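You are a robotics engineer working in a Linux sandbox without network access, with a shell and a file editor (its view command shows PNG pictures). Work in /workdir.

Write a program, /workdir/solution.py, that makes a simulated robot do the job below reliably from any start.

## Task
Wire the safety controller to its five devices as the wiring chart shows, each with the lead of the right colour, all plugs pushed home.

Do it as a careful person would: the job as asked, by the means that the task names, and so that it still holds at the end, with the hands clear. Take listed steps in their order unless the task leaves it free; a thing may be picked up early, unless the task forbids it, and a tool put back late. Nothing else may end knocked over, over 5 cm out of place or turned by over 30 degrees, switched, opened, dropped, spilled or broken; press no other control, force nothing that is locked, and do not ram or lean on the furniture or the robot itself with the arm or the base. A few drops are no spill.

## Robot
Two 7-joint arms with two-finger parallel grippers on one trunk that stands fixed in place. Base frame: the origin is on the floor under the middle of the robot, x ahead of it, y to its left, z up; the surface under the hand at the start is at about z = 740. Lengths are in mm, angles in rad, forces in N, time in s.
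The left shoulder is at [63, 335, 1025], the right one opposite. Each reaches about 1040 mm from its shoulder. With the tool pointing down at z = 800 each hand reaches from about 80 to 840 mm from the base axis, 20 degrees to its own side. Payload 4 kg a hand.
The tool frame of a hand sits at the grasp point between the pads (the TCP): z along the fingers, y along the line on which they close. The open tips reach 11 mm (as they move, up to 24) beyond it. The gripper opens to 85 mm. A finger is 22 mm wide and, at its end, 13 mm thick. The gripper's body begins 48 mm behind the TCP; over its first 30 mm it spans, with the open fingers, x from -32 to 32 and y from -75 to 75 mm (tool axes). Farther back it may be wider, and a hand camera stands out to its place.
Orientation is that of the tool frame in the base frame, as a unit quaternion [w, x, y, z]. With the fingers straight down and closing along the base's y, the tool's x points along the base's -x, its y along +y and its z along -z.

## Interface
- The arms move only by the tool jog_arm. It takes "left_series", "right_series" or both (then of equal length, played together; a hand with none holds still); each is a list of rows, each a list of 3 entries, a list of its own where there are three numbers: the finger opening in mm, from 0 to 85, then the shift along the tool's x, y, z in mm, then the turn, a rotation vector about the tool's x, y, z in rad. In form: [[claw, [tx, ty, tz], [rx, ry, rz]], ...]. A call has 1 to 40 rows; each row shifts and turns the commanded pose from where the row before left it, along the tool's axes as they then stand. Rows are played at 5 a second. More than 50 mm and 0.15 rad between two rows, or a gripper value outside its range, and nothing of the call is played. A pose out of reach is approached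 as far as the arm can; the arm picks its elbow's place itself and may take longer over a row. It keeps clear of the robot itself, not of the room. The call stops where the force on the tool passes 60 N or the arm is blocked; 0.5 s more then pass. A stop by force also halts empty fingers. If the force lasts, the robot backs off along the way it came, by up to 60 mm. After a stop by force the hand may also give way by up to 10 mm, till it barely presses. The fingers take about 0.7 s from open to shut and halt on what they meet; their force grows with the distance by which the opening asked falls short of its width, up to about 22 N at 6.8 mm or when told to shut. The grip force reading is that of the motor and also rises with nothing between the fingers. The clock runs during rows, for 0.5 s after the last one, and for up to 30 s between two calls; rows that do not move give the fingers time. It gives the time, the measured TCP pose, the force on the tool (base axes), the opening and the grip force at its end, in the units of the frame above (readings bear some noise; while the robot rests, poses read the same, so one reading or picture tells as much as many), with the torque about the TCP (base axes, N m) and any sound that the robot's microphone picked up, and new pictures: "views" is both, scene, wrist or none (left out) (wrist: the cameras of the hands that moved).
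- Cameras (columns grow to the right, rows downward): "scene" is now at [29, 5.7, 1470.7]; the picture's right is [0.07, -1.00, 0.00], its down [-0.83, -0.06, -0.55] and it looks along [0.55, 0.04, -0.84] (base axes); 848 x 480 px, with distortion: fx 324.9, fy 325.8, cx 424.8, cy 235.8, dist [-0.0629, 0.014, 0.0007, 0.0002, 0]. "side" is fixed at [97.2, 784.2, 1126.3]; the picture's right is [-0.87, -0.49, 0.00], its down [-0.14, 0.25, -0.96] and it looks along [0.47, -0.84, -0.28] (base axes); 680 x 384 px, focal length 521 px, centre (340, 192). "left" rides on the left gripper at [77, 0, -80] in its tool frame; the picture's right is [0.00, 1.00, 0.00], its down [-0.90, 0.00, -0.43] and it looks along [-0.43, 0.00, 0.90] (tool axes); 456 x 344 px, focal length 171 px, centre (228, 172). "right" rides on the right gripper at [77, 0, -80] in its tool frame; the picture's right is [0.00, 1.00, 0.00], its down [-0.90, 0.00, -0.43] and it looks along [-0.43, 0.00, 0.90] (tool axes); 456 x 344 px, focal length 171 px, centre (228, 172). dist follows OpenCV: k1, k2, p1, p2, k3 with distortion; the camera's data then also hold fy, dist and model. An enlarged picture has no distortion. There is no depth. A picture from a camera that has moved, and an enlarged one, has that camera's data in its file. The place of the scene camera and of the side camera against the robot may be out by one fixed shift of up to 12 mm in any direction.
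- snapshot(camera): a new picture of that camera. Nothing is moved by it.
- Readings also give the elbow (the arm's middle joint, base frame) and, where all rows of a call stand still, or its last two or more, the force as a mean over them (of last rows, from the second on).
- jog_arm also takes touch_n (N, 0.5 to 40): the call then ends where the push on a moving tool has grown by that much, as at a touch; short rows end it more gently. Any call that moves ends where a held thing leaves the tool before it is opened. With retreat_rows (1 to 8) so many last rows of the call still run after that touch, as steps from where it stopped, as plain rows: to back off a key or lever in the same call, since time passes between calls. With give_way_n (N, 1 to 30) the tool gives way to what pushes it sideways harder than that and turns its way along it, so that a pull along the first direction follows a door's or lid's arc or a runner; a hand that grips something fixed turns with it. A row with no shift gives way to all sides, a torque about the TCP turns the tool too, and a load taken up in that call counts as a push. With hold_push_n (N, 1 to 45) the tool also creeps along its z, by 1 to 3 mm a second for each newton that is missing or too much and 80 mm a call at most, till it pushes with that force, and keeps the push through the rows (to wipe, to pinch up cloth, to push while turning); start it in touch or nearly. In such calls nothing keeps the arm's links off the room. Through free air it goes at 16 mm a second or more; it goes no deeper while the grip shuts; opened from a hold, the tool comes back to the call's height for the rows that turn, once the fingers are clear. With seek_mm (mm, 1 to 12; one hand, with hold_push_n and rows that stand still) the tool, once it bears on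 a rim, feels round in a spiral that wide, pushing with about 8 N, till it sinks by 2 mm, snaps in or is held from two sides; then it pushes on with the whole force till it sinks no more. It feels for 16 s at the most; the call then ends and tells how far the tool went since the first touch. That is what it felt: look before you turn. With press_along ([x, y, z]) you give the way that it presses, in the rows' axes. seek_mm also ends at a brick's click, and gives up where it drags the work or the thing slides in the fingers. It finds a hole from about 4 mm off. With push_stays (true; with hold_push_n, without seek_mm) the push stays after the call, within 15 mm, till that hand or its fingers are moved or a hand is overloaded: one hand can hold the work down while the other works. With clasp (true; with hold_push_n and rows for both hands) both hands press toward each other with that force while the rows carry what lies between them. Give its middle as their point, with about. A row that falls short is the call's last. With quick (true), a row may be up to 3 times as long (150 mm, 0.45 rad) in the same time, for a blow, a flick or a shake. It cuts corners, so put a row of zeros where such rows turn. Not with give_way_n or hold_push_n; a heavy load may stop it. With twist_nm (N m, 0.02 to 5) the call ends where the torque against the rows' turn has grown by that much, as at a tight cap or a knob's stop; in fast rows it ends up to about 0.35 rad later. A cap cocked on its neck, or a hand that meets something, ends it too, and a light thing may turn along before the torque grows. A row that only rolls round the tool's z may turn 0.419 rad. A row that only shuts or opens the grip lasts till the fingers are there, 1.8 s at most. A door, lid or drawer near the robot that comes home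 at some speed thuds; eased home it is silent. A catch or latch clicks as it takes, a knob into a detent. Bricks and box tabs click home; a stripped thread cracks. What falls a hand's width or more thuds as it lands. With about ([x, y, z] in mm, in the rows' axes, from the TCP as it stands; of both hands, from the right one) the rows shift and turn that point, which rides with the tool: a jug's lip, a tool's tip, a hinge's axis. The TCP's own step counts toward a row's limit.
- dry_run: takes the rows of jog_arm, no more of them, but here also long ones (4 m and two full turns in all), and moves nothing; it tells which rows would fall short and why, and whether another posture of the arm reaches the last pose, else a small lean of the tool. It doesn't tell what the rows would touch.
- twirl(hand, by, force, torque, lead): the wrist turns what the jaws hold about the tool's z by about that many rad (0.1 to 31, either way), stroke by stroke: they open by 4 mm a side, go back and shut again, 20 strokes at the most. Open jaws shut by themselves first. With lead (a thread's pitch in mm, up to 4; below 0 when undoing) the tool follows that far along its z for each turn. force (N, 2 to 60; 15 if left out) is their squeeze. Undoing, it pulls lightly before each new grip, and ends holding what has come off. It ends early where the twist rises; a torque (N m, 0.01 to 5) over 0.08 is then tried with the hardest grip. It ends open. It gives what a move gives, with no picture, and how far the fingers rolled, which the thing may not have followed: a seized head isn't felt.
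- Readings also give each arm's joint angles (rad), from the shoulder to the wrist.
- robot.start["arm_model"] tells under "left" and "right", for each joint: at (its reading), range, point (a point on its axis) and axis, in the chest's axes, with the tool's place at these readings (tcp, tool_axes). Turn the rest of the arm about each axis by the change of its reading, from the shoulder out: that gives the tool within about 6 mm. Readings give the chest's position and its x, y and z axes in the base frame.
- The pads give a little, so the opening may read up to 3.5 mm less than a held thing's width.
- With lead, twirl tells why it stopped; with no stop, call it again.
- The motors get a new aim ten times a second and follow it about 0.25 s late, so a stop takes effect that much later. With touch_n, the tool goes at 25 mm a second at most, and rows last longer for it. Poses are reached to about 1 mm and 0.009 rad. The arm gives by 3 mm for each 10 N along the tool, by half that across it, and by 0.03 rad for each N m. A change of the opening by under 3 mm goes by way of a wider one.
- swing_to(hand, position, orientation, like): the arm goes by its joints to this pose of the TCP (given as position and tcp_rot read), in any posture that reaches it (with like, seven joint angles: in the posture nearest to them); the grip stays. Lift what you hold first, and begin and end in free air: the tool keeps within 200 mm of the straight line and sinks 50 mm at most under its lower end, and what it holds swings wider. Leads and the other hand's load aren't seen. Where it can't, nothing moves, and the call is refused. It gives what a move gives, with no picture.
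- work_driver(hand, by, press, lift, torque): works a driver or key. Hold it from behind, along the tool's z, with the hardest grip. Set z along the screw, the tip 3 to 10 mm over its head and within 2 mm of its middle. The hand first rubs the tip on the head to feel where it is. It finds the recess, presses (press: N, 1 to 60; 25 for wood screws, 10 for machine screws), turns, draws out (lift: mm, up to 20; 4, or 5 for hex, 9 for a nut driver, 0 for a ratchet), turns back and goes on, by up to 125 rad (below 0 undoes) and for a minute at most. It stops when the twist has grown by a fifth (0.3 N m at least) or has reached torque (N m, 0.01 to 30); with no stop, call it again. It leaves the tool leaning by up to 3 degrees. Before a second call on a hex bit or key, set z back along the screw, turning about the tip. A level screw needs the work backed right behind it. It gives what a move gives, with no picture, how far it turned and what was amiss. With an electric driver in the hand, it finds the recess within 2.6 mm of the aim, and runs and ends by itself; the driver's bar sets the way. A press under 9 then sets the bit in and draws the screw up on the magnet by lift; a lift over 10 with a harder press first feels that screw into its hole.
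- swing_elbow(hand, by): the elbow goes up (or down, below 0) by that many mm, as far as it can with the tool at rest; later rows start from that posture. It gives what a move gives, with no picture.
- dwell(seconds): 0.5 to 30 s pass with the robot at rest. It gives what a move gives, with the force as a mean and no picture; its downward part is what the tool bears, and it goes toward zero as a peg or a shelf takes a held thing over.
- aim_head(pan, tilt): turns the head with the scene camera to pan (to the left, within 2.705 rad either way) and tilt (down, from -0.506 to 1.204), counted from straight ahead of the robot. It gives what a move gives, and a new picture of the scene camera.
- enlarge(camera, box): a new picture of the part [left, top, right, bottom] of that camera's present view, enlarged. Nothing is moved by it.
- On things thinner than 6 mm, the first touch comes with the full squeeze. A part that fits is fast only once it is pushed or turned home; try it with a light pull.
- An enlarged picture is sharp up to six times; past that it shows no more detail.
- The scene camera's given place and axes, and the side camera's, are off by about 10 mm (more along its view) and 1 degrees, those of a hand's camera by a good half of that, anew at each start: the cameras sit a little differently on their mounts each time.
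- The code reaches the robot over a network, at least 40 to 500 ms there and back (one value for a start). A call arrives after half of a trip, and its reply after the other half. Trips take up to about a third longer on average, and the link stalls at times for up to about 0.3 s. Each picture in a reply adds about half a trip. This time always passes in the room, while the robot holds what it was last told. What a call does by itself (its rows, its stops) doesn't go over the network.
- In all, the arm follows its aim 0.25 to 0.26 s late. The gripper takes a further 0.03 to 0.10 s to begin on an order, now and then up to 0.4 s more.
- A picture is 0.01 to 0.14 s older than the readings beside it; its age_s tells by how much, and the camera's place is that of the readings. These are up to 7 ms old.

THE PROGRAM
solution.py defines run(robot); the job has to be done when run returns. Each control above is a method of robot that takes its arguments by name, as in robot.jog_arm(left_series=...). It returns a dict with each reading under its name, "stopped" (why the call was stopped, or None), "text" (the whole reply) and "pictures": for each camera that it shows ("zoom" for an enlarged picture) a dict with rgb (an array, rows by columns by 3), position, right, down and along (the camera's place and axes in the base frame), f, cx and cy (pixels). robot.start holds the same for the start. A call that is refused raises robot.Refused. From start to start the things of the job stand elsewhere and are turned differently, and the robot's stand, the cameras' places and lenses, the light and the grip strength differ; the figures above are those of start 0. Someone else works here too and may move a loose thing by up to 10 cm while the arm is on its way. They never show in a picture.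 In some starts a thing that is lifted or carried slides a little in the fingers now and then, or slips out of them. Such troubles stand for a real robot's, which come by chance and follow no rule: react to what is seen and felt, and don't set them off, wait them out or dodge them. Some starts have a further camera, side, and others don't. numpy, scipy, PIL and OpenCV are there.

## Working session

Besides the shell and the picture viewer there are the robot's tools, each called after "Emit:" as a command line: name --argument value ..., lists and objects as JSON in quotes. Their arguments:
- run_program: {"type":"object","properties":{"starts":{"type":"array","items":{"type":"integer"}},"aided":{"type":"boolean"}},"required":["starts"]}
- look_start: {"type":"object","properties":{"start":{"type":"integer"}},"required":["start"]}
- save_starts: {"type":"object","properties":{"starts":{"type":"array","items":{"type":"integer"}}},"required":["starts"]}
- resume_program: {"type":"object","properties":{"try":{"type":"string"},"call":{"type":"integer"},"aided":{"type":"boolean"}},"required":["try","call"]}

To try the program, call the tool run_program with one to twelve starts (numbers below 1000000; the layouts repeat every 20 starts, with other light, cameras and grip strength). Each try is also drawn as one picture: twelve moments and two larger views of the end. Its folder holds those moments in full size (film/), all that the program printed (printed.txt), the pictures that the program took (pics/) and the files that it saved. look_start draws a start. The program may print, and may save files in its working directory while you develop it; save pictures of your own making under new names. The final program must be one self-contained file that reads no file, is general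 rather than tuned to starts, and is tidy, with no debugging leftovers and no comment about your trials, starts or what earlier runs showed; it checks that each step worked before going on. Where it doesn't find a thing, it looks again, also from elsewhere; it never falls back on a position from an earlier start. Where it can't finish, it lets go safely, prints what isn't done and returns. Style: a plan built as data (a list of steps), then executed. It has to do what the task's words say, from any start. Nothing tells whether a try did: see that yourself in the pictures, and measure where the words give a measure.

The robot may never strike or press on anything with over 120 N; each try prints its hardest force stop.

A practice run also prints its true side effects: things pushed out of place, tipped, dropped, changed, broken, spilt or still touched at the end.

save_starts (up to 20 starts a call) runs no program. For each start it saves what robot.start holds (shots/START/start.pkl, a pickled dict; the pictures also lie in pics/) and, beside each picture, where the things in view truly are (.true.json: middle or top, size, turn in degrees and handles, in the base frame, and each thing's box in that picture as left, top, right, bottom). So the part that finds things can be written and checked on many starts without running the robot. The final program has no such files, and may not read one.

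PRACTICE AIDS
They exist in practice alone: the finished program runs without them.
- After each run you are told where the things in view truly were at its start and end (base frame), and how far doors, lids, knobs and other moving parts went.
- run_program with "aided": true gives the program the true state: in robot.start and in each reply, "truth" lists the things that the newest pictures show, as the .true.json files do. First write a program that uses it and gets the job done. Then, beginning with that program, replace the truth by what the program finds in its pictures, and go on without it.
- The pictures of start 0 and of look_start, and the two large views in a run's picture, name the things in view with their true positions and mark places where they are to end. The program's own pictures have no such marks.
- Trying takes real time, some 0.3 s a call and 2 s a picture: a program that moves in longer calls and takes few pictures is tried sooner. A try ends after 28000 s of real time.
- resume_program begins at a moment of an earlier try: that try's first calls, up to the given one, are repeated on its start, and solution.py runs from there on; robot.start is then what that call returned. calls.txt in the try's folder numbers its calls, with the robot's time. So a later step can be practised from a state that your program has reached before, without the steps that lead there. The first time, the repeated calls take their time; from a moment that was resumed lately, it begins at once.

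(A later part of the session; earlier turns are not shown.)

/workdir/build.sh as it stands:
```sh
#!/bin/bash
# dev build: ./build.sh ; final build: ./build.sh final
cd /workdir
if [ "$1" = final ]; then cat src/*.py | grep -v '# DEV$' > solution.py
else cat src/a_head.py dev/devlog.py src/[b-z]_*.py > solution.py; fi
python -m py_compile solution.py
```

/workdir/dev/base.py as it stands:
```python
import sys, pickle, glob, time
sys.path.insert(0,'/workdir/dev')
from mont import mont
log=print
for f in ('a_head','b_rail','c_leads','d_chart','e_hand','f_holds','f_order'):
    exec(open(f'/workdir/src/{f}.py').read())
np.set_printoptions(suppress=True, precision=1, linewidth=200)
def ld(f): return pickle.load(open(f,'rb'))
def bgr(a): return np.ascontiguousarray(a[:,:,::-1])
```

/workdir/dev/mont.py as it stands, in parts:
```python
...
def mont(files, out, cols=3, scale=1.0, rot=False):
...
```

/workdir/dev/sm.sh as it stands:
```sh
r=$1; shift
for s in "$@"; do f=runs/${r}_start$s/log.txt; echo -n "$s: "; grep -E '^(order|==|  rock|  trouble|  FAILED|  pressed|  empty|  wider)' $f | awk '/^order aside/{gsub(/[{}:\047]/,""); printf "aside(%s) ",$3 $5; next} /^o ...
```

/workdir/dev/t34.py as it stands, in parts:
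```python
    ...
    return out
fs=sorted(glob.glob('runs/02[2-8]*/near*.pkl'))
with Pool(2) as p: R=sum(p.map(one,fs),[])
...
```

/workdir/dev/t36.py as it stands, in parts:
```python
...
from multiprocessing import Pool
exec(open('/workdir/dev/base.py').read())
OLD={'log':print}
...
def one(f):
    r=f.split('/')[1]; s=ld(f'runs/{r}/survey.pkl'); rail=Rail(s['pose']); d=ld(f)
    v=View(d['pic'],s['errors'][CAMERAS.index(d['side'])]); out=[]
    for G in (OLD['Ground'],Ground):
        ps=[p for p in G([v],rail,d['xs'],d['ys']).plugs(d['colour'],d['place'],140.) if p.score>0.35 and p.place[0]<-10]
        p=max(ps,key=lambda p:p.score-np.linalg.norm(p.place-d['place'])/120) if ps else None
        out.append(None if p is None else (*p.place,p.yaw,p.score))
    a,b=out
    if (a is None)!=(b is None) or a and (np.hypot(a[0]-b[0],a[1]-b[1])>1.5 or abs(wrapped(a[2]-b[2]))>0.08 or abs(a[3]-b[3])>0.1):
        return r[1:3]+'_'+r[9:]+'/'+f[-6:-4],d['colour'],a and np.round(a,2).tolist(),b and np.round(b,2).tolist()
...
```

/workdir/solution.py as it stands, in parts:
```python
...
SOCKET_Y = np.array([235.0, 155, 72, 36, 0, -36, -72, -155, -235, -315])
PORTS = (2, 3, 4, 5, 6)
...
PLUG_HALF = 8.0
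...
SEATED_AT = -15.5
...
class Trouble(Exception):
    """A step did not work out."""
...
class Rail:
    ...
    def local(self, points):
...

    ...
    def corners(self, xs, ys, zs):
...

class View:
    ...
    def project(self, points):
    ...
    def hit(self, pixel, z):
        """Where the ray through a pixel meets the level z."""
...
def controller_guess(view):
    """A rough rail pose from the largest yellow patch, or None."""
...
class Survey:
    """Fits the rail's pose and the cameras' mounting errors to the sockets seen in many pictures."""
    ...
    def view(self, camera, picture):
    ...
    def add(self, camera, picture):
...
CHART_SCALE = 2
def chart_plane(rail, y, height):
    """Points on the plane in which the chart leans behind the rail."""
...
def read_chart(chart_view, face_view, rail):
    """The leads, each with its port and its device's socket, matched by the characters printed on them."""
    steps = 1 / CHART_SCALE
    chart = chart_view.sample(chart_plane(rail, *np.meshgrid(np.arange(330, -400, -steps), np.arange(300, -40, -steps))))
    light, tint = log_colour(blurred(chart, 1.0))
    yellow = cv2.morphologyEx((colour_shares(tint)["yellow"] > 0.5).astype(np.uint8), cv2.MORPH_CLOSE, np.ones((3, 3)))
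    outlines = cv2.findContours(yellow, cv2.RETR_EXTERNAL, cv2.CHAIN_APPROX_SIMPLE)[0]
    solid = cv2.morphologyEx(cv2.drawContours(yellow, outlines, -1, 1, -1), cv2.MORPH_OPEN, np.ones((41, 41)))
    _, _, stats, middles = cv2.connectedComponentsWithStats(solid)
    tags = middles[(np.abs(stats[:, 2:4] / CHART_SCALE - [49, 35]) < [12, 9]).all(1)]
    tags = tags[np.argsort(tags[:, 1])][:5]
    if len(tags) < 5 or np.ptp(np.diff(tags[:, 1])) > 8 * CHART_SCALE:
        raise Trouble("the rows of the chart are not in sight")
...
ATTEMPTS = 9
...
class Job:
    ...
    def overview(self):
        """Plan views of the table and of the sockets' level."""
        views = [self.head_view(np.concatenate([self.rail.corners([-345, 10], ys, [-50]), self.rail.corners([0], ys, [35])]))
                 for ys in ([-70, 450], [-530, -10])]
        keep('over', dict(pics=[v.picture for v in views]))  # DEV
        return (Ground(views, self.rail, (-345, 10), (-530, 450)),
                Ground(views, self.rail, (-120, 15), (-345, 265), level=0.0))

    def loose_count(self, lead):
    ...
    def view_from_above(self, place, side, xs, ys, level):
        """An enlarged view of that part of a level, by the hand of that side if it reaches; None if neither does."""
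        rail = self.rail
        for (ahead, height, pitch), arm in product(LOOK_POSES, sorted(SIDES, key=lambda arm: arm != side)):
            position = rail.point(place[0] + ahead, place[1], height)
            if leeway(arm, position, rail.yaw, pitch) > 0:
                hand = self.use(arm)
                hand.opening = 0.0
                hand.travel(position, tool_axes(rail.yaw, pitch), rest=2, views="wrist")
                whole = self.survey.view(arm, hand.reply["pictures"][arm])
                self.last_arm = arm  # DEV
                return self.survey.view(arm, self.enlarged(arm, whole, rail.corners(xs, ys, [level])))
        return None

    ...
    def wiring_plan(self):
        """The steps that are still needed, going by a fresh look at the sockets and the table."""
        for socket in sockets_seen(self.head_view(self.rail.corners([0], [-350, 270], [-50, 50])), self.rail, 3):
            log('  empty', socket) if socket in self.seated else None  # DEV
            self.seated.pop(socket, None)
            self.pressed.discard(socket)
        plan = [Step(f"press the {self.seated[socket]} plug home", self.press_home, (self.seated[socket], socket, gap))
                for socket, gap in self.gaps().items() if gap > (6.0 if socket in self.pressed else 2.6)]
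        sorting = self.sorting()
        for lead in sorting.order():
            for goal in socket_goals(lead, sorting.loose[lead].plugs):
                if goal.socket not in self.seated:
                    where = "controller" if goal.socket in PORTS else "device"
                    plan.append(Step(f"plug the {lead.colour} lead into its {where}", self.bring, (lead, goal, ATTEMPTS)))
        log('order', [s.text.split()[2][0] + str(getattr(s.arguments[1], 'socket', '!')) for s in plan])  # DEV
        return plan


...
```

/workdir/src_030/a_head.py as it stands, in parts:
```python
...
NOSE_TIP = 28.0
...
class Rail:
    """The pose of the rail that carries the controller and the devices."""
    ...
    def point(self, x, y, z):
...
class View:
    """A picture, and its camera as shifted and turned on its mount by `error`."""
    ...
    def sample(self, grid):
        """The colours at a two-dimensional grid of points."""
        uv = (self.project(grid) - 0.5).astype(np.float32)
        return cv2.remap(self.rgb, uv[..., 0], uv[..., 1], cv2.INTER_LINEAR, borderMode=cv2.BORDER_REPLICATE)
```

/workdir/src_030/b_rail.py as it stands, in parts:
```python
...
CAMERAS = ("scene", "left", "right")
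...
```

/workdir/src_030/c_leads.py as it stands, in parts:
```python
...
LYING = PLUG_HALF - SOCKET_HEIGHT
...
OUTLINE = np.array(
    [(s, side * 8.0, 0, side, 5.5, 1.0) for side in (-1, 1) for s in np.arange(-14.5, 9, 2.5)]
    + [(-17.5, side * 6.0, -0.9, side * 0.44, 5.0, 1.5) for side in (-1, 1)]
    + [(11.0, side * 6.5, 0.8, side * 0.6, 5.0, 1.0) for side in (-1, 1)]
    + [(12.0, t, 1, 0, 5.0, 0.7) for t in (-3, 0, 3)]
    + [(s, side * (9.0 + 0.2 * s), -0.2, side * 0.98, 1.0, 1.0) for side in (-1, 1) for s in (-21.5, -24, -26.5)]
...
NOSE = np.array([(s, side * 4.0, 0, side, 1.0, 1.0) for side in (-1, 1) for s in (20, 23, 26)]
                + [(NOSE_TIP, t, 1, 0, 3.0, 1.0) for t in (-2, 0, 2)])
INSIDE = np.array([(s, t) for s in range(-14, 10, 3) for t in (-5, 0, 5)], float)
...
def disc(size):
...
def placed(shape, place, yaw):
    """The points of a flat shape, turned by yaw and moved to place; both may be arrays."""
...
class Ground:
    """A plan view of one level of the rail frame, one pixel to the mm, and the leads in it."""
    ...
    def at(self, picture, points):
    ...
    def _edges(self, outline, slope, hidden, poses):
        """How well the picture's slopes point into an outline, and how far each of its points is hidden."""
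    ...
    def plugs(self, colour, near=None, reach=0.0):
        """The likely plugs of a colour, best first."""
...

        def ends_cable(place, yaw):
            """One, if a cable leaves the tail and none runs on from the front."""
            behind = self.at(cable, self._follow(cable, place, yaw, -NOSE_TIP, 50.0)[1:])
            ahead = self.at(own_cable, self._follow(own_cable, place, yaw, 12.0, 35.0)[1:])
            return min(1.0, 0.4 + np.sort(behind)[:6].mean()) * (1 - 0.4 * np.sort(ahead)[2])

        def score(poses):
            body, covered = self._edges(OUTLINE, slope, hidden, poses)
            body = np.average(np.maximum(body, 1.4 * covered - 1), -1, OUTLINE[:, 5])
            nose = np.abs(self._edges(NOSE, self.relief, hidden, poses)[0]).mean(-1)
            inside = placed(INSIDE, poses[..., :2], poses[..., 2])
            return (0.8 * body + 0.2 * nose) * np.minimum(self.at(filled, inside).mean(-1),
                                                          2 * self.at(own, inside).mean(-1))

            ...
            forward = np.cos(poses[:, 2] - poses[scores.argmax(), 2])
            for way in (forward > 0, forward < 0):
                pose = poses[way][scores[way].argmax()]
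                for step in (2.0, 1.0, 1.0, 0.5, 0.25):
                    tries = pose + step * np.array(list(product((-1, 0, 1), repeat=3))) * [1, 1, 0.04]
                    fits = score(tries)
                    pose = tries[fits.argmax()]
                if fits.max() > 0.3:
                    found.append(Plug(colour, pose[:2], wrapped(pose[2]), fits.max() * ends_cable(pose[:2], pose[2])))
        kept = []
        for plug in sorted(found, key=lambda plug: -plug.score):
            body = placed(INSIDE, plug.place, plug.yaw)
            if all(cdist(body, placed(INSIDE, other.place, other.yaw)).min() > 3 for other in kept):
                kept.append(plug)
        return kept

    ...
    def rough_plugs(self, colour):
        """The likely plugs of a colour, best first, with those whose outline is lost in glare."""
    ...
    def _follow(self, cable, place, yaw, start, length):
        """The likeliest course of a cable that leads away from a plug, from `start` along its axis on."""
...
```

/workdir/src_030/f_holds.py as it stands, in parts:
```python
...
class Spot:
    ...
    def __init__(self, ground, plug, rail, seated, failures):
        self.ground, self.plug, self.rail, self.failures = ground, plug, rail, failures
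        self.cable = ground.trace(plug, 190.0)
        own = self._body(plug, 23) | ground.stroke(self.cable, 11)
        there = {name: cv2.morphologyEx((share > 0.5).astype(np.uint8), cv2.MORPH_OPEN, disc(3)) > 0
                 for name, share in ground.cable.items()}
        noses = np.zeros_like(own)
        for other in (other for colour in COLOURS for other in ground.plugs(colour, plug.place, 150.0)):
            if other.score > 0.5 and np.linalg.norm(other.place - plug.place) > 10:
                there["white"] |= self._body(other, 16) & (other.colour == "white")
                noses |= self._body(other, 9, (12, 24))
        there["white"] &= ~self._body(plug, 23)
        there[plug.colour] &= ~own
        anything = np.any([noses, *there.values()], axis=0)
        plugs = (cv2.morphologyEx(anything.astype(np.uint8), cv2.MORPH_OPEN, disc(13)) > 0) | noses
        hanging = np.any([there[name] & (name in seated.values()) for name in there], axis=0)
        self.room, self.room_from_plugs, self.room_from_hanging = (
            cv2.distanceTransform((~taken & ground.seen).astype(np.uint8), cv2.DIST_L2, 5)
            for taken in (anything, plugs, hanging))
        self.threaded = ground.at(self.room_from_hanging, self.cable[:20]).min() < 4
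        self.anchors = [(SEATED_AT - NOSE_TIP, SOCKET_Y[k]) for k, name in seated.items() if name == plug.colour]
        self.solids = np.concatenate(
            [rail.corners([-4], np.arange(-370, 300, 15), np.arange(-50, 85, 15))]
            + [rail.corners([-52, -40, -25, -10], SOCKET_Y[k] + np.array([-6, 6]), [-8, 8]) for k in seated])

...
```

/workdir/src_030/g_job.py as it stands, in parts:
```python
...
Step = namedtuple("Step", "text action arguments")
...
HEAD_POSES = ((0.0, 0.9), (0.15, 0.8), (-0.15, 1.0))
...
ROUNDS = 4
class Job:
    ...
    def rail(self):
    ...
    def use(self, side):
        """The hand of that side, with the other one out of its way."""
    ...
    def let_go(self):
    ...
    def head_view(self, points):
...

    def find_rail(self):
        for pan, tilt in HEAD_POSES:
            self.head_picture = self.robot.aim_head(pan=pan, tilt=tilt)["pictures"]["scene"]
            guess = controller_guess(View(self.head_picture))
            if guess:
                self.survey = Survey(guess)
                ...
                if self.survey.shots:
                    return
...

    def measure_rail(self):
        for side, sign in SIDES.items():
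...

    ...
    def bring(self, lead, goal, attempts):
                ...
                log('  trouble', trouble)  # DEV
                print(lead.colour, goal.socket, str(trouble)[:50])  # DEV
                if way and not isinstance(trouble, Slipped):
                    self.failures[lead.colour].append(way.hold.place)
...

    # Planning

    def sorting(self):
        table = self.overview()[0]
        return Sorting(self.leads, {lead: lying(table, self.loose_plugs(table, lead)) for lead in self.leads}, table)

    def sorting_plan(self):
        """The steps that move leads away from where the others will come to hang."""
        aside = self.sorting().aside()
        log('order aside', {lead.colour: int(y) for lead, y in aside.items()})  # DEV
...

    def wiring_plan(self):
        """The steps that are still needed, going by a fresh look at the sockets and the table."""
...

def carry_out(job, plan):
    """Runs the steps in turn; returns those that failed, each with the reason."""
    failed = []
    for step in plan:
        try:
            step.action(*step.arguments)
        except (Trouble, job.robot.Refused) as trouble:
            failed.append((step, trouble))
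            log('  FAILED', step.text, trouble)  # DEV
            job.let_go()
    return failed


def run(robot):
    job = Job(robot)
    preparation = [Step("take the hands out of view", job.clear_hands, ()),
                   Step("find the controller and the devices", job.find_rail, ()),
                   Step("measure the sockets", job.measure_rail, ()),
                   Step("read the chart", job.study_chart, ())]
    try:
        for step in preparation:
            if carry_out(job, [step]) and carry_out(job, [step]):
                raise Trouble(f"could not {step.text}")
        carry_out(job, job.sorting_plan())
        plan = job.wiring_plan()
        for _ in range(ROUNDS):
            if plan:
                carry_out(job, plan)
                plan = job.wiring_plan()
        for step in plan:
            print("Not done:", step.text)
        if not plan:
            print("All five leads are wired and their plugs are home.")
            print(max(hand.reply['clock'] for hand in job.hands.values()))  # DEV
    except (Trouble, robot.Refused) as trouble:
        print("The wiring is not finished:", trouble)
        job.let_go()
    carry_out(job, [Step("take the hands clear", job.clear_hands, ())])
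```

View /workdir/v/b.png

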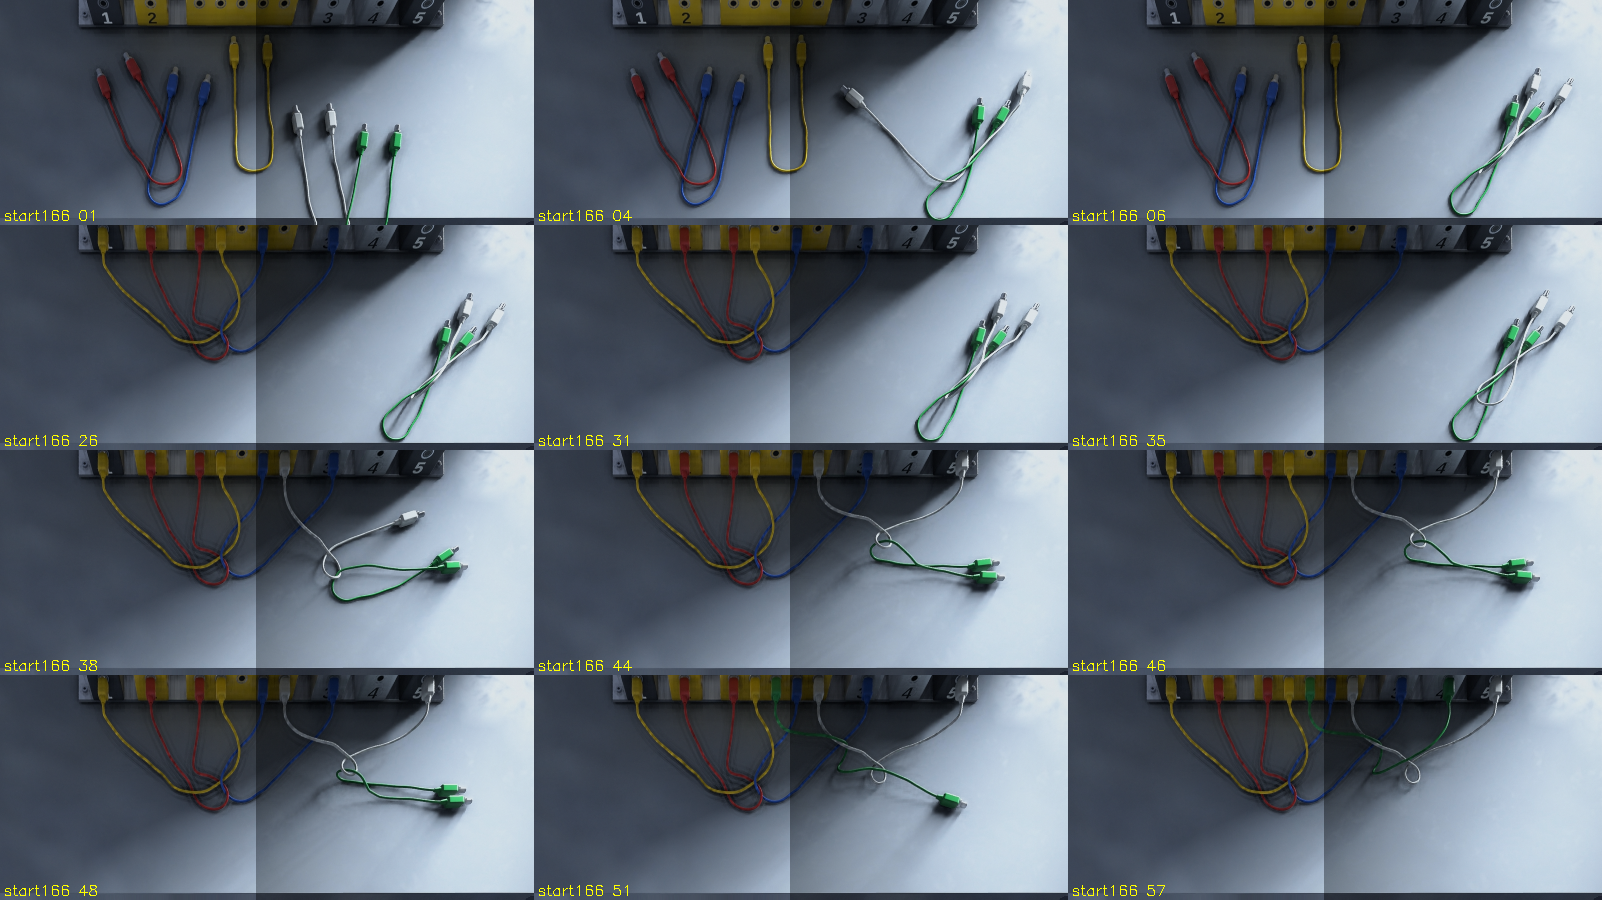

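```bash
cd /workdir && grep -A12 -E '^== yellow 3 .*Carry' runs/030_start166/log.txt >/dev/null; grep -E 'look' runs/030_start166/log.txt | tail -17 | head -9 | sed -e 's/array//g' -e 's/np.float64//g' -e 's/np.float32//g' -e 's/[][()]//g' | tr -s ' ' | cut -c1-200
cat > dev/t39.py <<'EOF'
exec(open('/workdir/dev/base.py').read())
from multiprocessing import Pool
def one(f):
    d=ld(f)
    if d['colour']!='white': return []
    r=f.split('/')[1]; s=ld(f'runs/{r}/survey.pkl'); rail=Rail(s['pose'])
    v=View(d['pic'],s['errors'][CAMERAS.index(d['side'])]); g=Ground([v],rail,d['xs'],d['ys']); out=[]
    foreign=g.foreign('white'); hidden=cv2.dilate(foreign,disc(3)); own=g.share['white']; filled=np.maximum(own,0.7*cv2.dilate(foreign,disc(5)))
    for p in g.plugs('white',d['place'],140.):
        if p.score>0.25 and p.place[0]<-10:
            pose=np.array([[*p.place,p.yaw]]); b,c=g._edges(OUTLINE,g.relief,hidden,pose); n=np.abs(g._edges(NOSE,g.relief,hidden,pose)[0])
            ins=placed(INSIDE,p.place,p.yaw)
            feat=dict(body=np.average(np.maximum(b,1.4*c-1),-1,OUTLINE[:,5])[0],nose=n.mean(),fill=g.at(filled,ins).mean(),own=g.at(own,ins).mean(),col=g.at(g.coloured,ins).mean(),
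                      rough=g.at(np.hypot(*g.relief),ins).mean(),b=b[0],n=n[0])
            Y,X=np.meshgrid(np.arange(20,-20,-.8),np.arange(40,-50,-.8))
            P=placed(np.stack([X,Y],-1).reshape(-1,2),p.place,p.yaw).reshape(*X.shape,2)
            out.append((r[1:3]+'_'+r[9:]+'/'+f[-6:-4],p,feat,bgr(v.sample(rail.point(P[...,0],P[...,1],LYING)))))
    return out
fs=sorted(glob.glob('runs/02[2-8]*/near*.pkl')+glob.glob('runs/03*/near*.pkl'))
with Pool(2) as p: R=sum(p.map(one,fs),[])
pickle.dump(R,open('dev/wh.pkl','wb')); print(len(R))
EOF
python dev/t39.py; cat > dev/t40.py <<'EOF'
exec(open('/workdir/dev/base.py').read())
R=ld('dev/wh.pkl'); R=[r for r in R if r[1].score<0.7]; print(len(R))
key=lambda r:0.5*r[2]['body']+0.5*r[2]['nose']
R.sort(key=lambda r:-key(r)); ims=[]
for r in R[:150]:
    im=r[3].copy(); f=r[2]
    for i,t in enumerate(('%.2f'%r[1].score,'%d %d'%(100*f['body'],100*f['nose']))): cv2.putText(im,t,(1,9+i*101),0,0.36,(0,0,255),1)
    ims.append(im)
mont(ims,'v/a.png',30)
EOF
python dev/t40.py
```

```text
 look right -78.2 -81.6 -78.2, -81.8, -0.4, 0.93
 look right -320.6 -293. -326.7, -289. , 2.38, 0.38
 look right -320.5 -293.1 
 look right -142.9 -401.5 -106.7, -407.5, -0.34, 0.68, -120.9, -461.9, -0.55, 0.67, -153.2, -393.9, -0.68, 0.55, -176.7, -378.7, -0.67, 0.49
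 look right -143.2 -401.4 -106.7, -407.5, -0.33, 0.68, -120.9, -461.9, -0.56, 0.62, -154.7, -395. , -0.7, 0.56
 look right -195. -358.9 -192.2, -361.9, 2.18, 0.48, -120.9, -464.4, -0.58, 0.48
 look right -162. -423.1 -123.9, -461.9, -0.59, 0.63, -98.9, -418.6, -0.5, 0.59
 look right -123.9 -461.9 -97.9, -419.4, -0.5, 0.72, -124.4, -461.4, -0.6, 0.58
 look right -93.6 -228.6 -76.4, -306.8, -1.24, 0.66, -83.9, -263.4, -1.33, 0.46
543
205
```

View /workdir/v/a.png

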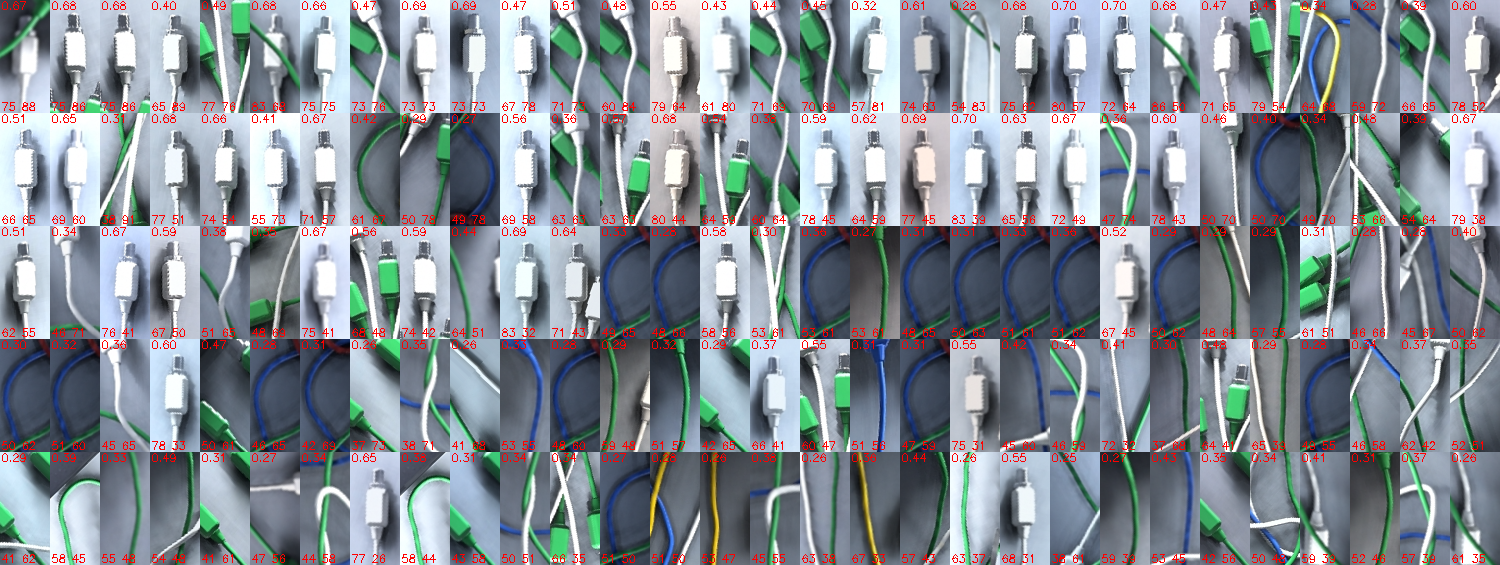

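```bash
cd /workdir && python - <<'EOF'
s=open('dev/t39.py').read()
s=s.replace("b=b[0],n=n[0])","b=b[0],n=n[0],cov=c.mean(),edge=np.average(b,-1,OUTLINE[:,5])[0],sides=min(b[0,:10].mean(),b[0,10:20].mean()),thick=np.sort(g.at(own,ins))[:12].mean(),wc=g.at(g.cable['white'],ins).mean())")
open('dev/t39.py','w').write(s)
EOF
python dev/t39.py; cat > dev/t41.py <<'EOF'
exec(open('/workdir/dev/base.py').read())
R=ld('dev/wh.pkl')
import matplotlib; matplotlib.use('Agg')
EOF
cat > dev/t41.py <<'EOF'
exec(open('/workdir/dev/base.py').read())
R=ld('dev/wh.pkl'); R=[r for r in R if 0.3<r[1].score<0.72]
key=lambda r:r[1].score*(1-0.4*min(1,r[2]['cov']*10)*(1-min(1,r[2]['own'])**2))
key=lambda r:r[1].score*(1-0.45*np.clip(r[2]['cov']*12,0,1)*np.clip((0.85-r[2]['own'])*4,0,1))
R.sort(key=lambda r:-key(r)); ims=[]
for r in R[:150]:
    im=r[3].copy(); f=r[2]
    for y,t in ((9,'%d %d'%(100*r[1].score,100*key(r))),(99,'%d %d'%(100*f['cov'],100*f['own'])),(110,'%d %d'%(100*f['rough'],100*f['sides']))): cv2.putText(im,t,(1,y),0,0.36,(0,0,255),1)
    ims.append(im)
mont(ims,'v/a.png',30)
EOF
python dev/t41.py
```

```text
543
```

View /workdir/v/a.png

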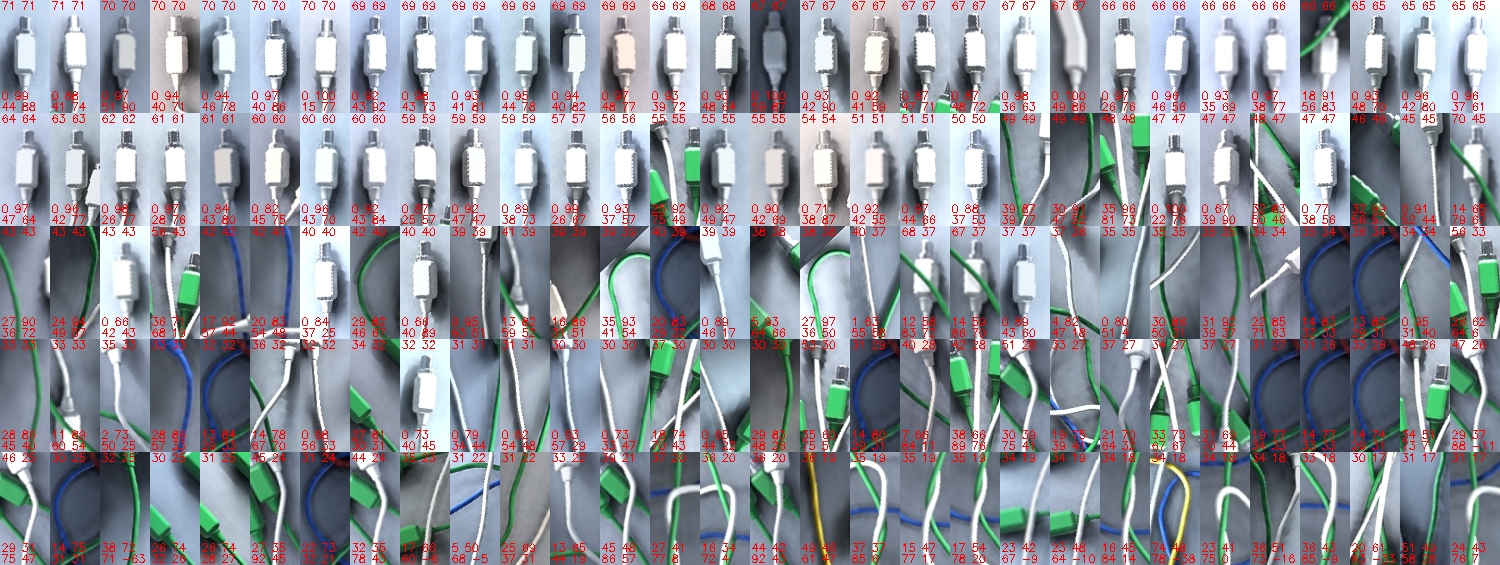

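```bash
cd /workdir && python - <<'EOF'
p='src/c_leads.py'; s=open(p).read()
old=s[s.index('        def ends_cable(place, yaw):'):s.index('        def score(poses):')]
new='''        def credit(place, yaw):
            """One, if a cable leaves the tail, none runs on from the front, and no colour lends its edge to white."""
            behind = self.at(cable, self._follow(cable, place, yaw, -NOSE_TIP, 50.0)[1:])
            ahead = self.at(own_cable, self._follow(own_cable, place, yaw, 12.0, 35.0)[1:])
            lent = self.at(hidden, placed(OUTLINE, place, yaw)).mean() * (colour == "white")
            return min(1.0, 0.4 + np.sort(behind)[:6].mean()) * (1 - 0.4 * np.sort(ahead)[2]) * (1 - 1.3 * lent)

'''
s=s.replace(old,new).replace('ends_cable(pose[:2], pose[2])','credit(pose[:2], pose[2])')
open(p,'w').write(s)
p='src/f_holds.py'; s=open(p).read()
s=s.replace('if other.score > 0.5 and np.linalg.norm','if other.score > 0.45 and np.linalg.norm')
open(p,'w').write(s)
EOF
sed -i 's/^def one(f):/def one(f):\n    if len(sys.argv)>3 and ld(f)["colour"]!=sys.argv[3]: return None/' dev/t36.py
python dev/t36.py src_030 'runs/0[23][0-8]*' white
cat > dev/t42.py <<'EOF'
# overview regression for white: is the plug that was then found close up among the first two / four rough plugs?
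import sys,re,os
from multiprocessing import Pool
exec(open('/workdir/dev/base.py').read())
OLD={'log':print}
for f in ('a_head','b_rail','c_leads'): exec(open(f'/workdir/{sys.argv[1]}/{f}.py').read(),OLD)
jobs=[]
for lg in sorted(glob.glob('runs/02[78]*/log.txt')+glob.glob('runs/03*/log.txt')):
    over=None; L=open(lg).read().split('\n'); pend=None
    for l in L:
        if l.startswith('  kept over'): over=l.split()[1]; pend=None
        elif l.startswith('=='):
            m=re.match(r'== (\w+) \S+ \[\s*(\S+)\s+(\S+?)\s*\] \S+ (\w+) \w (\S+)',l)
            if over and m[1]=='white' and m[4]=='Carry' and float(m[5])<3: jobs.append((os.path.dirname(lg),over,np.array([float(m[2]),float(m[3])])))
            over=None
def one(j):
    r,o,place=j; s=ld(r+'/survey.pkl'); rail=Rail(s['pose']); d=ld(f'{r}/{o}.pkl'); out=[]
    for G in (OLD['Ground'],Ground):
        ps=G([View(p,s['errors'][0]) for p in d['pics']],rail,(-345,10),(-530,450)).rough_plugs('white')
        out.append(next((i for i,p in enumerate(ps) if np.linalg.norm(p.place-place)<35),9))
    return r[6:]+'/'+o[-2:],out
with Pool(2) as p: R=p.map(one,jobs)
print(len(R),[(n,o) for n,o in R if max(o)>1 or o[0]!=o[1]])
EOF
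python dev/t42.py src_030
```

```text
21_60/56 white [-108.53, -106.9, 0.82, 0.38] [-156.98, -144.71, -2.61, 0.4]
21_60/62 white [-139.61, -143.48, -2.32, 0.49] None
21_60/75 white [-140.68, -144.8, -2.34, 0.46] [-10.25, -73.8, 0.03, 0.36]
21_60/76 white [-136.18, -139.8, -2.29, 0.5] None
21_60/81 white [-138.5, -140.81, -2.29, 0.5] [-10.0, -72.55, -0.0, 0.36]
21_60/82 white [-135.5, -136.06, -2.24, 0.54] None
21_60/87 white [-133.61, -137.48, -2.34, 0.51] [-10.0, -73.05, -0.0, 0.36]
21_60/88 white [-124.29, -119.93, 1.26, 0.45] [-178.21, -153.07, -1.95, 0.48]
21_60/93 white [-134.14, -131.49, -2.45, 0.45] None
21_60/94 white [-132.14, -128.24, -2.43, 0.5] [-132.15, -128.28, -2.43, 0.37]
21_60/99 white [-133.32, -136.92, -2.44, 0.47] [-176.13, -145.05, -2.07, 0.36]
21_60/00 white [-129.65, -130.76, -2.51, 0.51] None
21_60/05 white [-89.65, -92.03, 0.85, 0.37] None
21_60/06 white [-128.57, -131.67, -2.41, 0.5] None
21_60/11 white [-95.65, -94.03, 0.85, 0.35] [-10.25, -74.05, 0.01, 0.38]
21_60/12 white [-130.39, -130.99, -2.42, 0.46] None
21_60/17 white [-132.32, -128.92, -2.43, 0.47] [-10.0, -74.05, -0.0, 0.39]
21_60/18 white [-130.22, -127.08, -2.41, 0.5] [-130.22, -127.08, -2.41, 0.36]
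21_60/23 white [-133.39, -130.24, -2.36, 0.53] [-133.39, -130.24, -2.36, 0.36]
21_60/24 white [-133.64, -128.24, -2.39, 0.51] [-133.64, -128.24, -2.39, 0.36]
21_60/28 white [-131.9, -129.31, -2.47, 0.43] [-182.02, -150.44, -1.89, 0.37]
21_60/33 white [-133.61, -131.48, -2.38, 0.51] [-10.0, -74.05, -0.0, 0.39]
21_60/34 white [-139.78, -133.9, -2.46, 0.43] None
21_60/39 white [-135.4, -132.76, -2.43, 0.48] [-10.0, -73.55, -0.0, 0.37]
21_60/40 white [-132.4, -129.01, -2.44, 0.45] [-180.59, -144.82, -1.95, 0.38]
21_60/45 white [-134.32, -134.92, -2.45, 0.5] [-10.25, -74.8, 0.02, 0.4]
21_60/46 white [-132.89, -130.74, -2.48, 0.46] [-181.84, -144.82, -1.94, 0.4]
21_60/47 white [-137.37, -122.29, -2.61, 0.4] None
21_60/59 white [-174.43, -147.4, 1.33, 0.38] None
21_67/20 white [-84.7, -198.12, 0.54, 0.9] [-84.7, -198.12, 0.54, 0.78]
21_67/25 white [-66.43, -238.59, -0.4, 0.92] [-66.43, -238.59, -0.4, 0.57]
22_66/76 white [-156.79, -97.43, 1.32, 0.77] [-156.79, -97.43, 1.32, 0.63]
22_66/78 white [-156.8, -97.41, 1.31, 0.76] [-156.8, -97.41, 1.31, 0.62]
22_66/80 white [-156.8, -97.91, 1.32, 0.77] [-156.8, -97.91, 1.32, 0.62]
22_66/82 white [-156.8, -97.66, 1.31, 0.76] [-156.8, -97.66, 1.31, 0.62]
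22_66/84 white [-156.8, -97.91, 1.32, 0.78] [-156.8, -97.91, 1.32, 0.64]
22_66/86 white [-156.55, -97.41, 1.31, 0.78] [-156.55, -97.41, 1.31, 0.63]
22_66/88 white [-156.8, -98.16, 1.32, 0.79] [-156.8, -98.16, 1.32, 0.65]
22_66/90 white [-156.8, -97.66, 1.32, 0.78] [-156.8, -97.66, 1.32, 0.63]
22_66/92 white [-156.8, -97.91, 1.31, 0.78] [-156.8, -97.91, 1.31, 0.63]
27_106/38 white [-157.05, -415.0, -1.54, 0.91] [-157.05, -415.0, -1.54, 0.76]
27_106/42 white [-157.07, -411.18, -1.67, 0.95] [-157.07, -411.18, -1.67, 0.8]
27_106/46 white [-158.45, -416.5, -1.62, 0.95] [-158.45, -416.5, -1.62, 0.79]
27_106/49 white [-184.52, -396.69, -1.82, 0.94] [-184.52, -396.69, -1.82, 0.69]
27_106/50 white [-185.02, -397.94, -1.82, 0.93] [-185.02, -397.94, -1.82, 0.64]
27_107/20 white [-84.13, -197.62, 0.54, 0.88] [-84.13, -197.62, 0.54, 0.76]
28_135/46 white [-179.27, -122.31, 1.96, 0.42] None
30_147/20 white [-85.13, -198.12, 0.54, 0.9] [-85.13, -198.12, 0.54, 0.79]
30_166/27 white [-326.7, -288.97, 2.38, 0.38] None
30_166/29 white [-328.54, -287.88, 2.38, 0.39] None
30_166/30 white [-153.18, -393.89, -0.68, 0.55] [-106.68, -407.46, -0.34, 0.68]
30_166/32 white [-154.67, -394.96, -0.7, 0.56] [-106.68, -407.46, -0.33, 0.68]
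30_166/34 white [-192.19, -361.88, 2.18, 0.48] [-120.87, -464.37, -0.58, 0.48]
30_166/36 white [-147.77, -398.71, -0.53, 0.54] [-123.87, -461.87, -0.59, 0.63]
108 [('28_start126/08', [1, 0]), ('28_start135/45', [1, 0]), ('30_start150/18', [2, 1]), ('30_start166/35', [1, 0])]
```

```bash
cd /workdir && grep -A34 '^== yellow 0' runs/030_start152/log.txt | cut -c1-125 | sed -e 's/None \[\]//' | tr -s ' '; grep -B2 -A9 '^== blue 5' runs/030_start175/log.txt | cut -c1-150 | sed -e 's/array//g' -e 's/np.float..//g' | tr -s ' ' | head -13; grep -B2 '^== yellow 0' runs/030_start152/log.txt | grep kept;  grep -B3 '^== blue 5' runs/030_start175/log.txt | grep kept
```

```text
== yellow 0 [-94. -2.] 0.57 Carry l 0.0 plug 1.5 h90 via309 
 left t 452.1 p [591.2 74.1 841.3] F [0.4, 0.0, 1.4] w 0.4 
 left t 455.0 p [590.5 72. 784.9] F [-0.3, -0.5, 0.3] w 0.4 5
 left t 456.6 p [590.5 72. 784.9] F [-0.1, -0.4, -0.4] w 26.0 
 left t 458.2 p [590.8 73.4 767.2] F [0.0, 0.2, -0.2] w 26.0 5
 down [0.4 0.6 0.1]
 left t 459.9 p [590.9 73.4 767.2] F [0.6, 0.3, 0.4] w 15.9 
 left t 479.9 p [646.8 313.6 839.4] F [-0.5, -0.2, -0.1] w 16.3 4
 left t 481.9 p [651.3 315.7 808.8] F [-0.9, -0.1, 0.4] w 16.3 8
 left t 500.2 p [664.4 313.8 809. ] F [-9.8, 1.5, 7.2] w 16.1 
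 depth [12.9 -1.2 -0.2] False
 left t 501.6 p [665.1 313.8 809. ] F [-21.9, 1.2, 9.4] w 16.1 
 rock -0.0 [13.6 -1.2 -0.2] False
 left t 503.6 p [668.8 313.7 811.5] F [-21.4, 2.1, 10.0] w 16.1 
 rock -0.1 [17.3 -1.3 2.3] False
 left t 505.7 p [672.3 313.8 814. ] F [-20.3, 2.8, 11.3] w 16.1 
 rock -0.1 [20.8 -1.2 4.8] False
 left t 508.3 p [669.6 313.3 810.4] F [-24.7, 2.0, 14.1] w 16.1 
 rock 0.2 [18.1 -1.7 1.2] False
 left t 510.3 p [669. 313.4 808.8] F [-23.2, 2.1, 14.5] w 16.1 
 rock 0.1 [17.5 -1.6 -0.4] False
 left t 511.9 p [667.9 313.3 808.5] F [-2.7, 0.6, 7.5] w 16.1 
 left t 513.6 p [645.5 313.1 805.1] F [0.9, 0.2, 0.1] w 16.1 
 left t 515.0 p [645.7 314.9 804.5] F [0.4, -0.3, -0.5] w 16.1 
 left t 524.7 p [671.2 314.5 813.1] F [-0.1, 0.1, 0.3] w 16.1 stopped in row 2 (left hand): it sank and bears again, or 
 depth [19.7 -0.5 3.9] False
 left t 526.2 p [673.2 314.2 813.4] F [-21.4, 0.2, 7.2] w 16.1 
 rock 0.0 [21.7 -0.8 4.2] False
 left t 528.3 p [672.2 314.4 811.7] F [-22.5, 1.7, 7.6] w 16.1 
 rock 0.1 [20.7 -0.6 2.5] False
 left t 530.3 p [670.9 314.2 810.3] F [-24.7, 2.3, 11.8] w 16.1 
 rock 0.1 [19.4 -0.8 1.1] False
 left t 533.0 p [677.2 314.8 814.5] F [-21.2, 1.0, 7.7] w 16.1 None ['heard: snap'] 
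 rock -0.2 [25.7 -0.2 5.3] True
 left t 534.6 p [677.1 314.7 814.4] F [-3.0, 1.1, 4.1] w 16.1 
 look left [-149.8 107.1] [(([-150.4, 106.9]), (0.55), (0.86))]
 dry left every row is in reach
== blue 5 [-150. 107.] 0.55 Carry l 3.1 plug 6.5 h90 (([20., 20.]), '0.00')
 left t 391.7 p [483.5 181. 848. ] F [-0.3, -0.2, -1.0] w 0.1 None [] 
 left t 394.9 p [483.3 181.5 784.7] F [0.3, -1.1, -0.4] w 0.1 None [] 5
 left t 396.7 p [483.2 181.6 784.7] F [-1.6, 0.6, 0.2] w 26.0 None [] 
 left t 398.1 p [482.8 181. 780.6] F [-1.2, -0.5, 0.6] w 26.0 stopped in row 3 (left hand): the force on the tool changed by as much as was aske
 wider [-0.4 -0.1 8.4]
 left t 399.0 p [484.1 181.2 785.7] F [0.1, 0.8, 0.8] w 26.0 None [] 
 left t 400.6 p [482.9 181.1 785.5] F [-0.3, -0.2, 0.3] w 39.9 None [] 
 left t 402.1 p [483.8 180.5 771.9] F [0.2, 0.2, 1.8] w 39.9 None [] 5
 down [ 0.6 -0.6 -0.3]
--
  kept near015
  kept near017
```

```bash
cd /workdir && grep -h -E '^(letters|numbers)' runs/0[23]*/log.txt | awk '{if(!($1 in m)||$2<m[$1])m[$1]=$2; if($3>x[$1])x[$1]=$3; n[$1]++} END{for(k in m)print k,n[k],"min match",m[k],"max runner-up",x[k]}'
python - <<'EOF'
p='src/g_job.py'; s=open(p).read()
old=s[s.index('    def find_rail(self):'):s.index('    def measure_rail(self):')]
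new='''    def find_rail(self, pan, tilt):
        self.head_picture = self.robot.aim_head(pan=pan, tilt=tilt)["pictures"]["scene"]
        guess = controller_guess(View(self.head_picture))
        if guess is None:
            raise Trouble("the controller is not in sight")
        self.survey = Survey(guess)
        self.survey.add("scene", self.head_view(guess.corners([0, 50], [-380, 300], [-50, 90])).picture)
        if not self.survey.shots:
            raise Trouble("the sockets are not in sight")

'''
s=s.replace(old,new)
s=s.replace('''                print(lead.colour, goal.socket, str(trouble)[:50])  # DEV
''','''                print(f"Setback with the {lead.colour} lead: {trouble}.")
''')
s=s.replace('''    # Planning

''','''    # Planning

    def looking_plan(self, head_pose):
        return [Step("take the hands out of view", self.clear_hands, ()),
                Step("find the controller and the devices", self.find_rail, head_pose),
                Step("measure the sockets", self.measure_rail, ()),
                Step("read the chart", self.study_chart, ())]

''')
s=s[:s.index('def carry_out(job, plan):')]+'''def carry_out(job, plan):
    """Runs the steps in turn; returns whether all of them worked."""
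    worked = True
    for step in plan:
        try:
            step.action(*step.arguments)
        except (Trouble, job.robot.Refused) as trouble:
            log('  FAILED', step.text, trouble)  # DEV
            print(f"Could not {step.text} this time: {trouble}.")
            job.let_go()
            worked = False
    return worked


def insist(job, plan):
    """Runs steps that depend on each other, each twice at the most; returns whether it got through."""
    return all(carry_out(job, [step]) or carry_out(job, [step]) for step in plan)


def run(robot):
    job = Job(robot)
    try:
        if not any(insist(job, job.looking_plan(head_pose)) for head_pose in HEAD_POSES):
            raise Trouble("without the sockets and the chart no lead can be plugged in")
        carry_out(job, job.sorting_plan())
        plan = job.wiring_plan()
        for _ in range(ROUNDS):
            if plan:
                carry_out(job, plan)
                plan = job.wiring_plan()
        for step in plan:
            print(f"Not done: {step.text}.")
        if not plan:
            print("All five leads are wired and their plugs are home.")
    except (Trouble, robot.Refused) as trouble:
        print(f"The wiring is not finished: {trouble}.")
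        job.let_go()
    insist(job, [Step("take the hands clear", job.clear_hands, ())])
'''
open(p,'w').write(s)
EOF
./build.sh final; awk 'length>120{print FILENAME":"FNR": "$0}' solution.py; cat > dev/unused.py <<'EOF'
import ast,collections
src=open('/workdir/solution.py').read(); t=ast.parse(src)
used=collections.Counter(); defined=set()
for n in ast.walk(t):
    if isinstance(n,ast.Name): (used.update([n.id]) if isinstance(n.ctx,ast.Load) else defined.add(n.id))
    elif isinstance(n,ast.Attribute): (used.update([n.attr]) if isinstance(n.ctx,ast.Load) else defined.add(n.attr))
    elif isinstance(n,(ast.FunctionDef,ast.ClassDef)): defined.add(n.name)
    elif isinstance(n,ast.alias): defined.add((n.asname or n.name).split('.')[0])
print('unused:',sorted(d for d in defined if not used[d]))
for f in ast.walk(t):
    if isinstance(f,ast.FunctionDef):
        loads={n.id for n in ast.walk(f) if isinstance(n,ast.Name) and isinstance(n.ctx,ast.Load)}
        st={n.id for n in ast.walk(f) if isinstance(n,ast.Name) and isinstance(n.ctx,ast.Store)}|{a.arg for a in f.args.args}
        if st-loads-{'_','self'}: print(f.name,st-loads-{'_','self'})
import builtins
args={a.arg for f in ast.walk(t) if isinstance(f,(ast.FunctionDef,ast.Lambda)) for a in f.args.args+[x for x in (f.args.kwarg,f.args.vararg) if x]}|{h.name for h in ast.walk(t) if isinstance(h,ast.ExceptHandler)}
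print('undefined:',{n.id for n in ast.walk(t) if isinstance(n,ast.Name) and n.id not in defined|args and not hasattr(builtins,n.id)})
EOF
python dev/unused.py
```

```text
letters 61 min match 0.89 max runner-up 0.71
numbers 61 min match 0.9 max runner-up 0.61
solution.py:528:     chart = chart_view.sample(chart_plane(rail, *np.meshgrid(np.arange(330, -400, -steps), np.arange(300, -40, -steps))))
solution.py:871:             passed = [hold._replace(place=hold.place + part * step[i], yaw=hold.yaw + part * spin[i]) for part in (1.0, 0.7, 0.35)]
solution.py:963:         """From 0 to 1, how firmly one lead lies beneath another: loops slide apart if they cross far from their plugs."""
solution.py:993:             inner = max((way * plugs).max(initial=0) + 60, min((way * lines).max(initial=0) + 45, way * farthest), way * nearest)
solution.py:1014:         return min((moving + sum(harms[pair] for pair in combinations(order, 2)), order) for order in permutations(self.leads))
solution.py:1117:         views = [self.head_view(np.concatenate([self.rail.corners([-345, 10], ys, [-50]), self.rail.corners([0], ys, [35])]))
solution.py:1166:         in_sockets = [rail.local(view.hit(view.project(rail.point(SEATED_AT, SOCKET_Y[k], 0.0)), rail.table + PLUG_HALF))[:2]
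solution.py:1247:         """Up and towards the rail, so that no cable goes taut, across above the other leads, and down before the end."""
solution.py:1415:                     plan.append(Step(f"plug the {lead.colour} lead into its {where}", self.bring, (lead, goal, ATTEMPTS)))
unused: ['_', '__init__', 'run']
undefined: set()
```

```bash
cd /workdir && python - <<'EOF'
def sub(p,*pairs):
    p='src/'+p+'.py'; s=open(p).read()
    for a,b in pairs:
        assert s.count(a)==1,(p,a)
        s=s.replace(a,b)
    open(p,'w').write(s)
sub('d_chart',('''    steps = 1 / CHART_SCALE
    chart = chart_view.sample(chart_plane(rail, *np.meshgrid(np.arange(330, -400, -steps), np.arange(300, -40, -steps))))
''','''    grid = np.meshgrid(np.arange(330, -400, -1 / CHART_SCALE), np.arange(300, -40, -1 / CHART_SCALE))
    chart = chart_view.sample(chart_plane(rail, *grid))
'''))
sub('f_holds',('''            passed = [hold._replace(place=hold.place + part * step[i], yaw=hold.yaw + part * spin[i]) for part in (1.0, 0.7, 0.35)]
''','''            passed = [hold._replace(place=hold.place + part * step[i], yaw=hold.yaw + part * spin[i])
                      for part in (1.0, 0.7, 0.35)]
'''))
sub('f_order',('"""From 0 to 1, how firmly one lead lies beneath another: loops slide apart if they cross far from their plugs."""',
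'"""From 0 to 1, how firmly one lead lies beneath another: loops that cross far from the plugs slide apart."""'),
('''            inner = max((way * plugs).max(initial=0) + 60, min((way * lines).max(initial=0) + 45, way * farthest), way * nearest)
''','''            past_plugs, past_cables = (way * plugs).max(initial=0) + 60, (way * lines).max(initial=0) + 45
            inner = max(past_plugs, min(past_cables, way * farthest), way * nearest)
'''),
('''        return min((moving + sum(harms[pair] for pair in combinations(order, 2)), order) for order in permutations(self.leads))
''','''        return min((moving + sum(harms[pair] for pair in combinations(order, 2)), order)
                   for order in permutations(self.leads))
'''))
sub('g_job',('''        views = [self.head_view(np.concatenate([self.rail.corners([-345, 10], ys, [-50]), self.rail.corners([0], ys, [35])]))
                 for ys in ([-70, 450], [-530, -10])]
''','''        rail = self.rail
        views = [self.head_view(np.concatenate([rail.corners([-345, 10], ys, [-50]), rail.corners([0], ys, [35])]))
                 for ys in ([-70, 450], [-530, -10])]
'''),
('''        return (Ground(views, self.rail, (-345, 10), (-530, 450)),
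                Ground(views, self.rail, (-120, 15), (-345, 265), level=0.0))
''','''        return Ground(views, rail, (-345, 10), (-530, 450)), Ground(views, rail, (-120, 15), (-345, 265), level=0.0)
'''),
('''        in_sockets = [rail.local(view.hit(view.project(rail.point(SEATED_AT, SOCKET_Y[k], 0.0)), rail.table + PLUG_HALF))[:2]
                      for k, name in self.seated.items() if name == colour]
''','''        seated = [rail.point(SEATED_AT, SOCKET_Y[k], 0.0) for k, name in self.seated.items() if name == colour]
        in_sockets = [rail.local(view.hit(view.project(point), rail.table + PLUG_HALF))[:2] for point in seated]
'''),
('"""Up and towards the rail, so that no cable goes taut, across above the other leads, and down before the end."""',
'"""Up and towards the rail, so that no cable goes taut, across above the other leads, and down again."""'),
('''                    where = "controller" if goal.socket in PORTS else "device"
                    plan.append(Step(f"plug the {lead.colour} lead into its {where}", self.bring, (lead, goal, ATTEMPTS)))
''','''                    where = "the controller" if goal.socket in PORTS else "its device"
                    plan.append(Step(f"plug the {lead.colour} lead into {where}", self.bring, (lead, goal, ATTEMPTS)))
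'''))
EOF
./build.sh final; awk 'length>120{print FILENAME":"FNR": "$0}' solution.py; python dev/unused.py; grep -n -E 'log\(|keep\(|DEV|pickle|open\(' solution.py
# experiment: the other head poses
./build.sh; cat >> solution.py <<'EOF'

_run = run
def run(robot):
    global HEAD_POSES
    HEAD_POSES = HEAD_POSES[1:] if robot.start["left_position"][0] % 1 < 2 and int(robot.start["pictures"]["scene"]["rgb"].sum()) % 2 else HEAD_POSES[2:]
    print(HEAD_POSES)
    _run(robot)
EOF
```

```text
unused: ['_', '__init__', 'run']
undefined: set()
20:DEVICES = (0, 1, 7, 8, 9)
318:    r, g, b = np.moveaxis(np.log(rgb + np.float32(6)), -1, 0)
325:    return ridge / (0.8 * (np.log(261.0) - light + ridge)).clip(0.04, 0.15)
444:        outward = -np.array(np.gradient(np.log(blurred(long, 8.0) + 1e-3)))
558:    devices = sockets_named(DEVICES, 210, -27, 13, "numbers")
```

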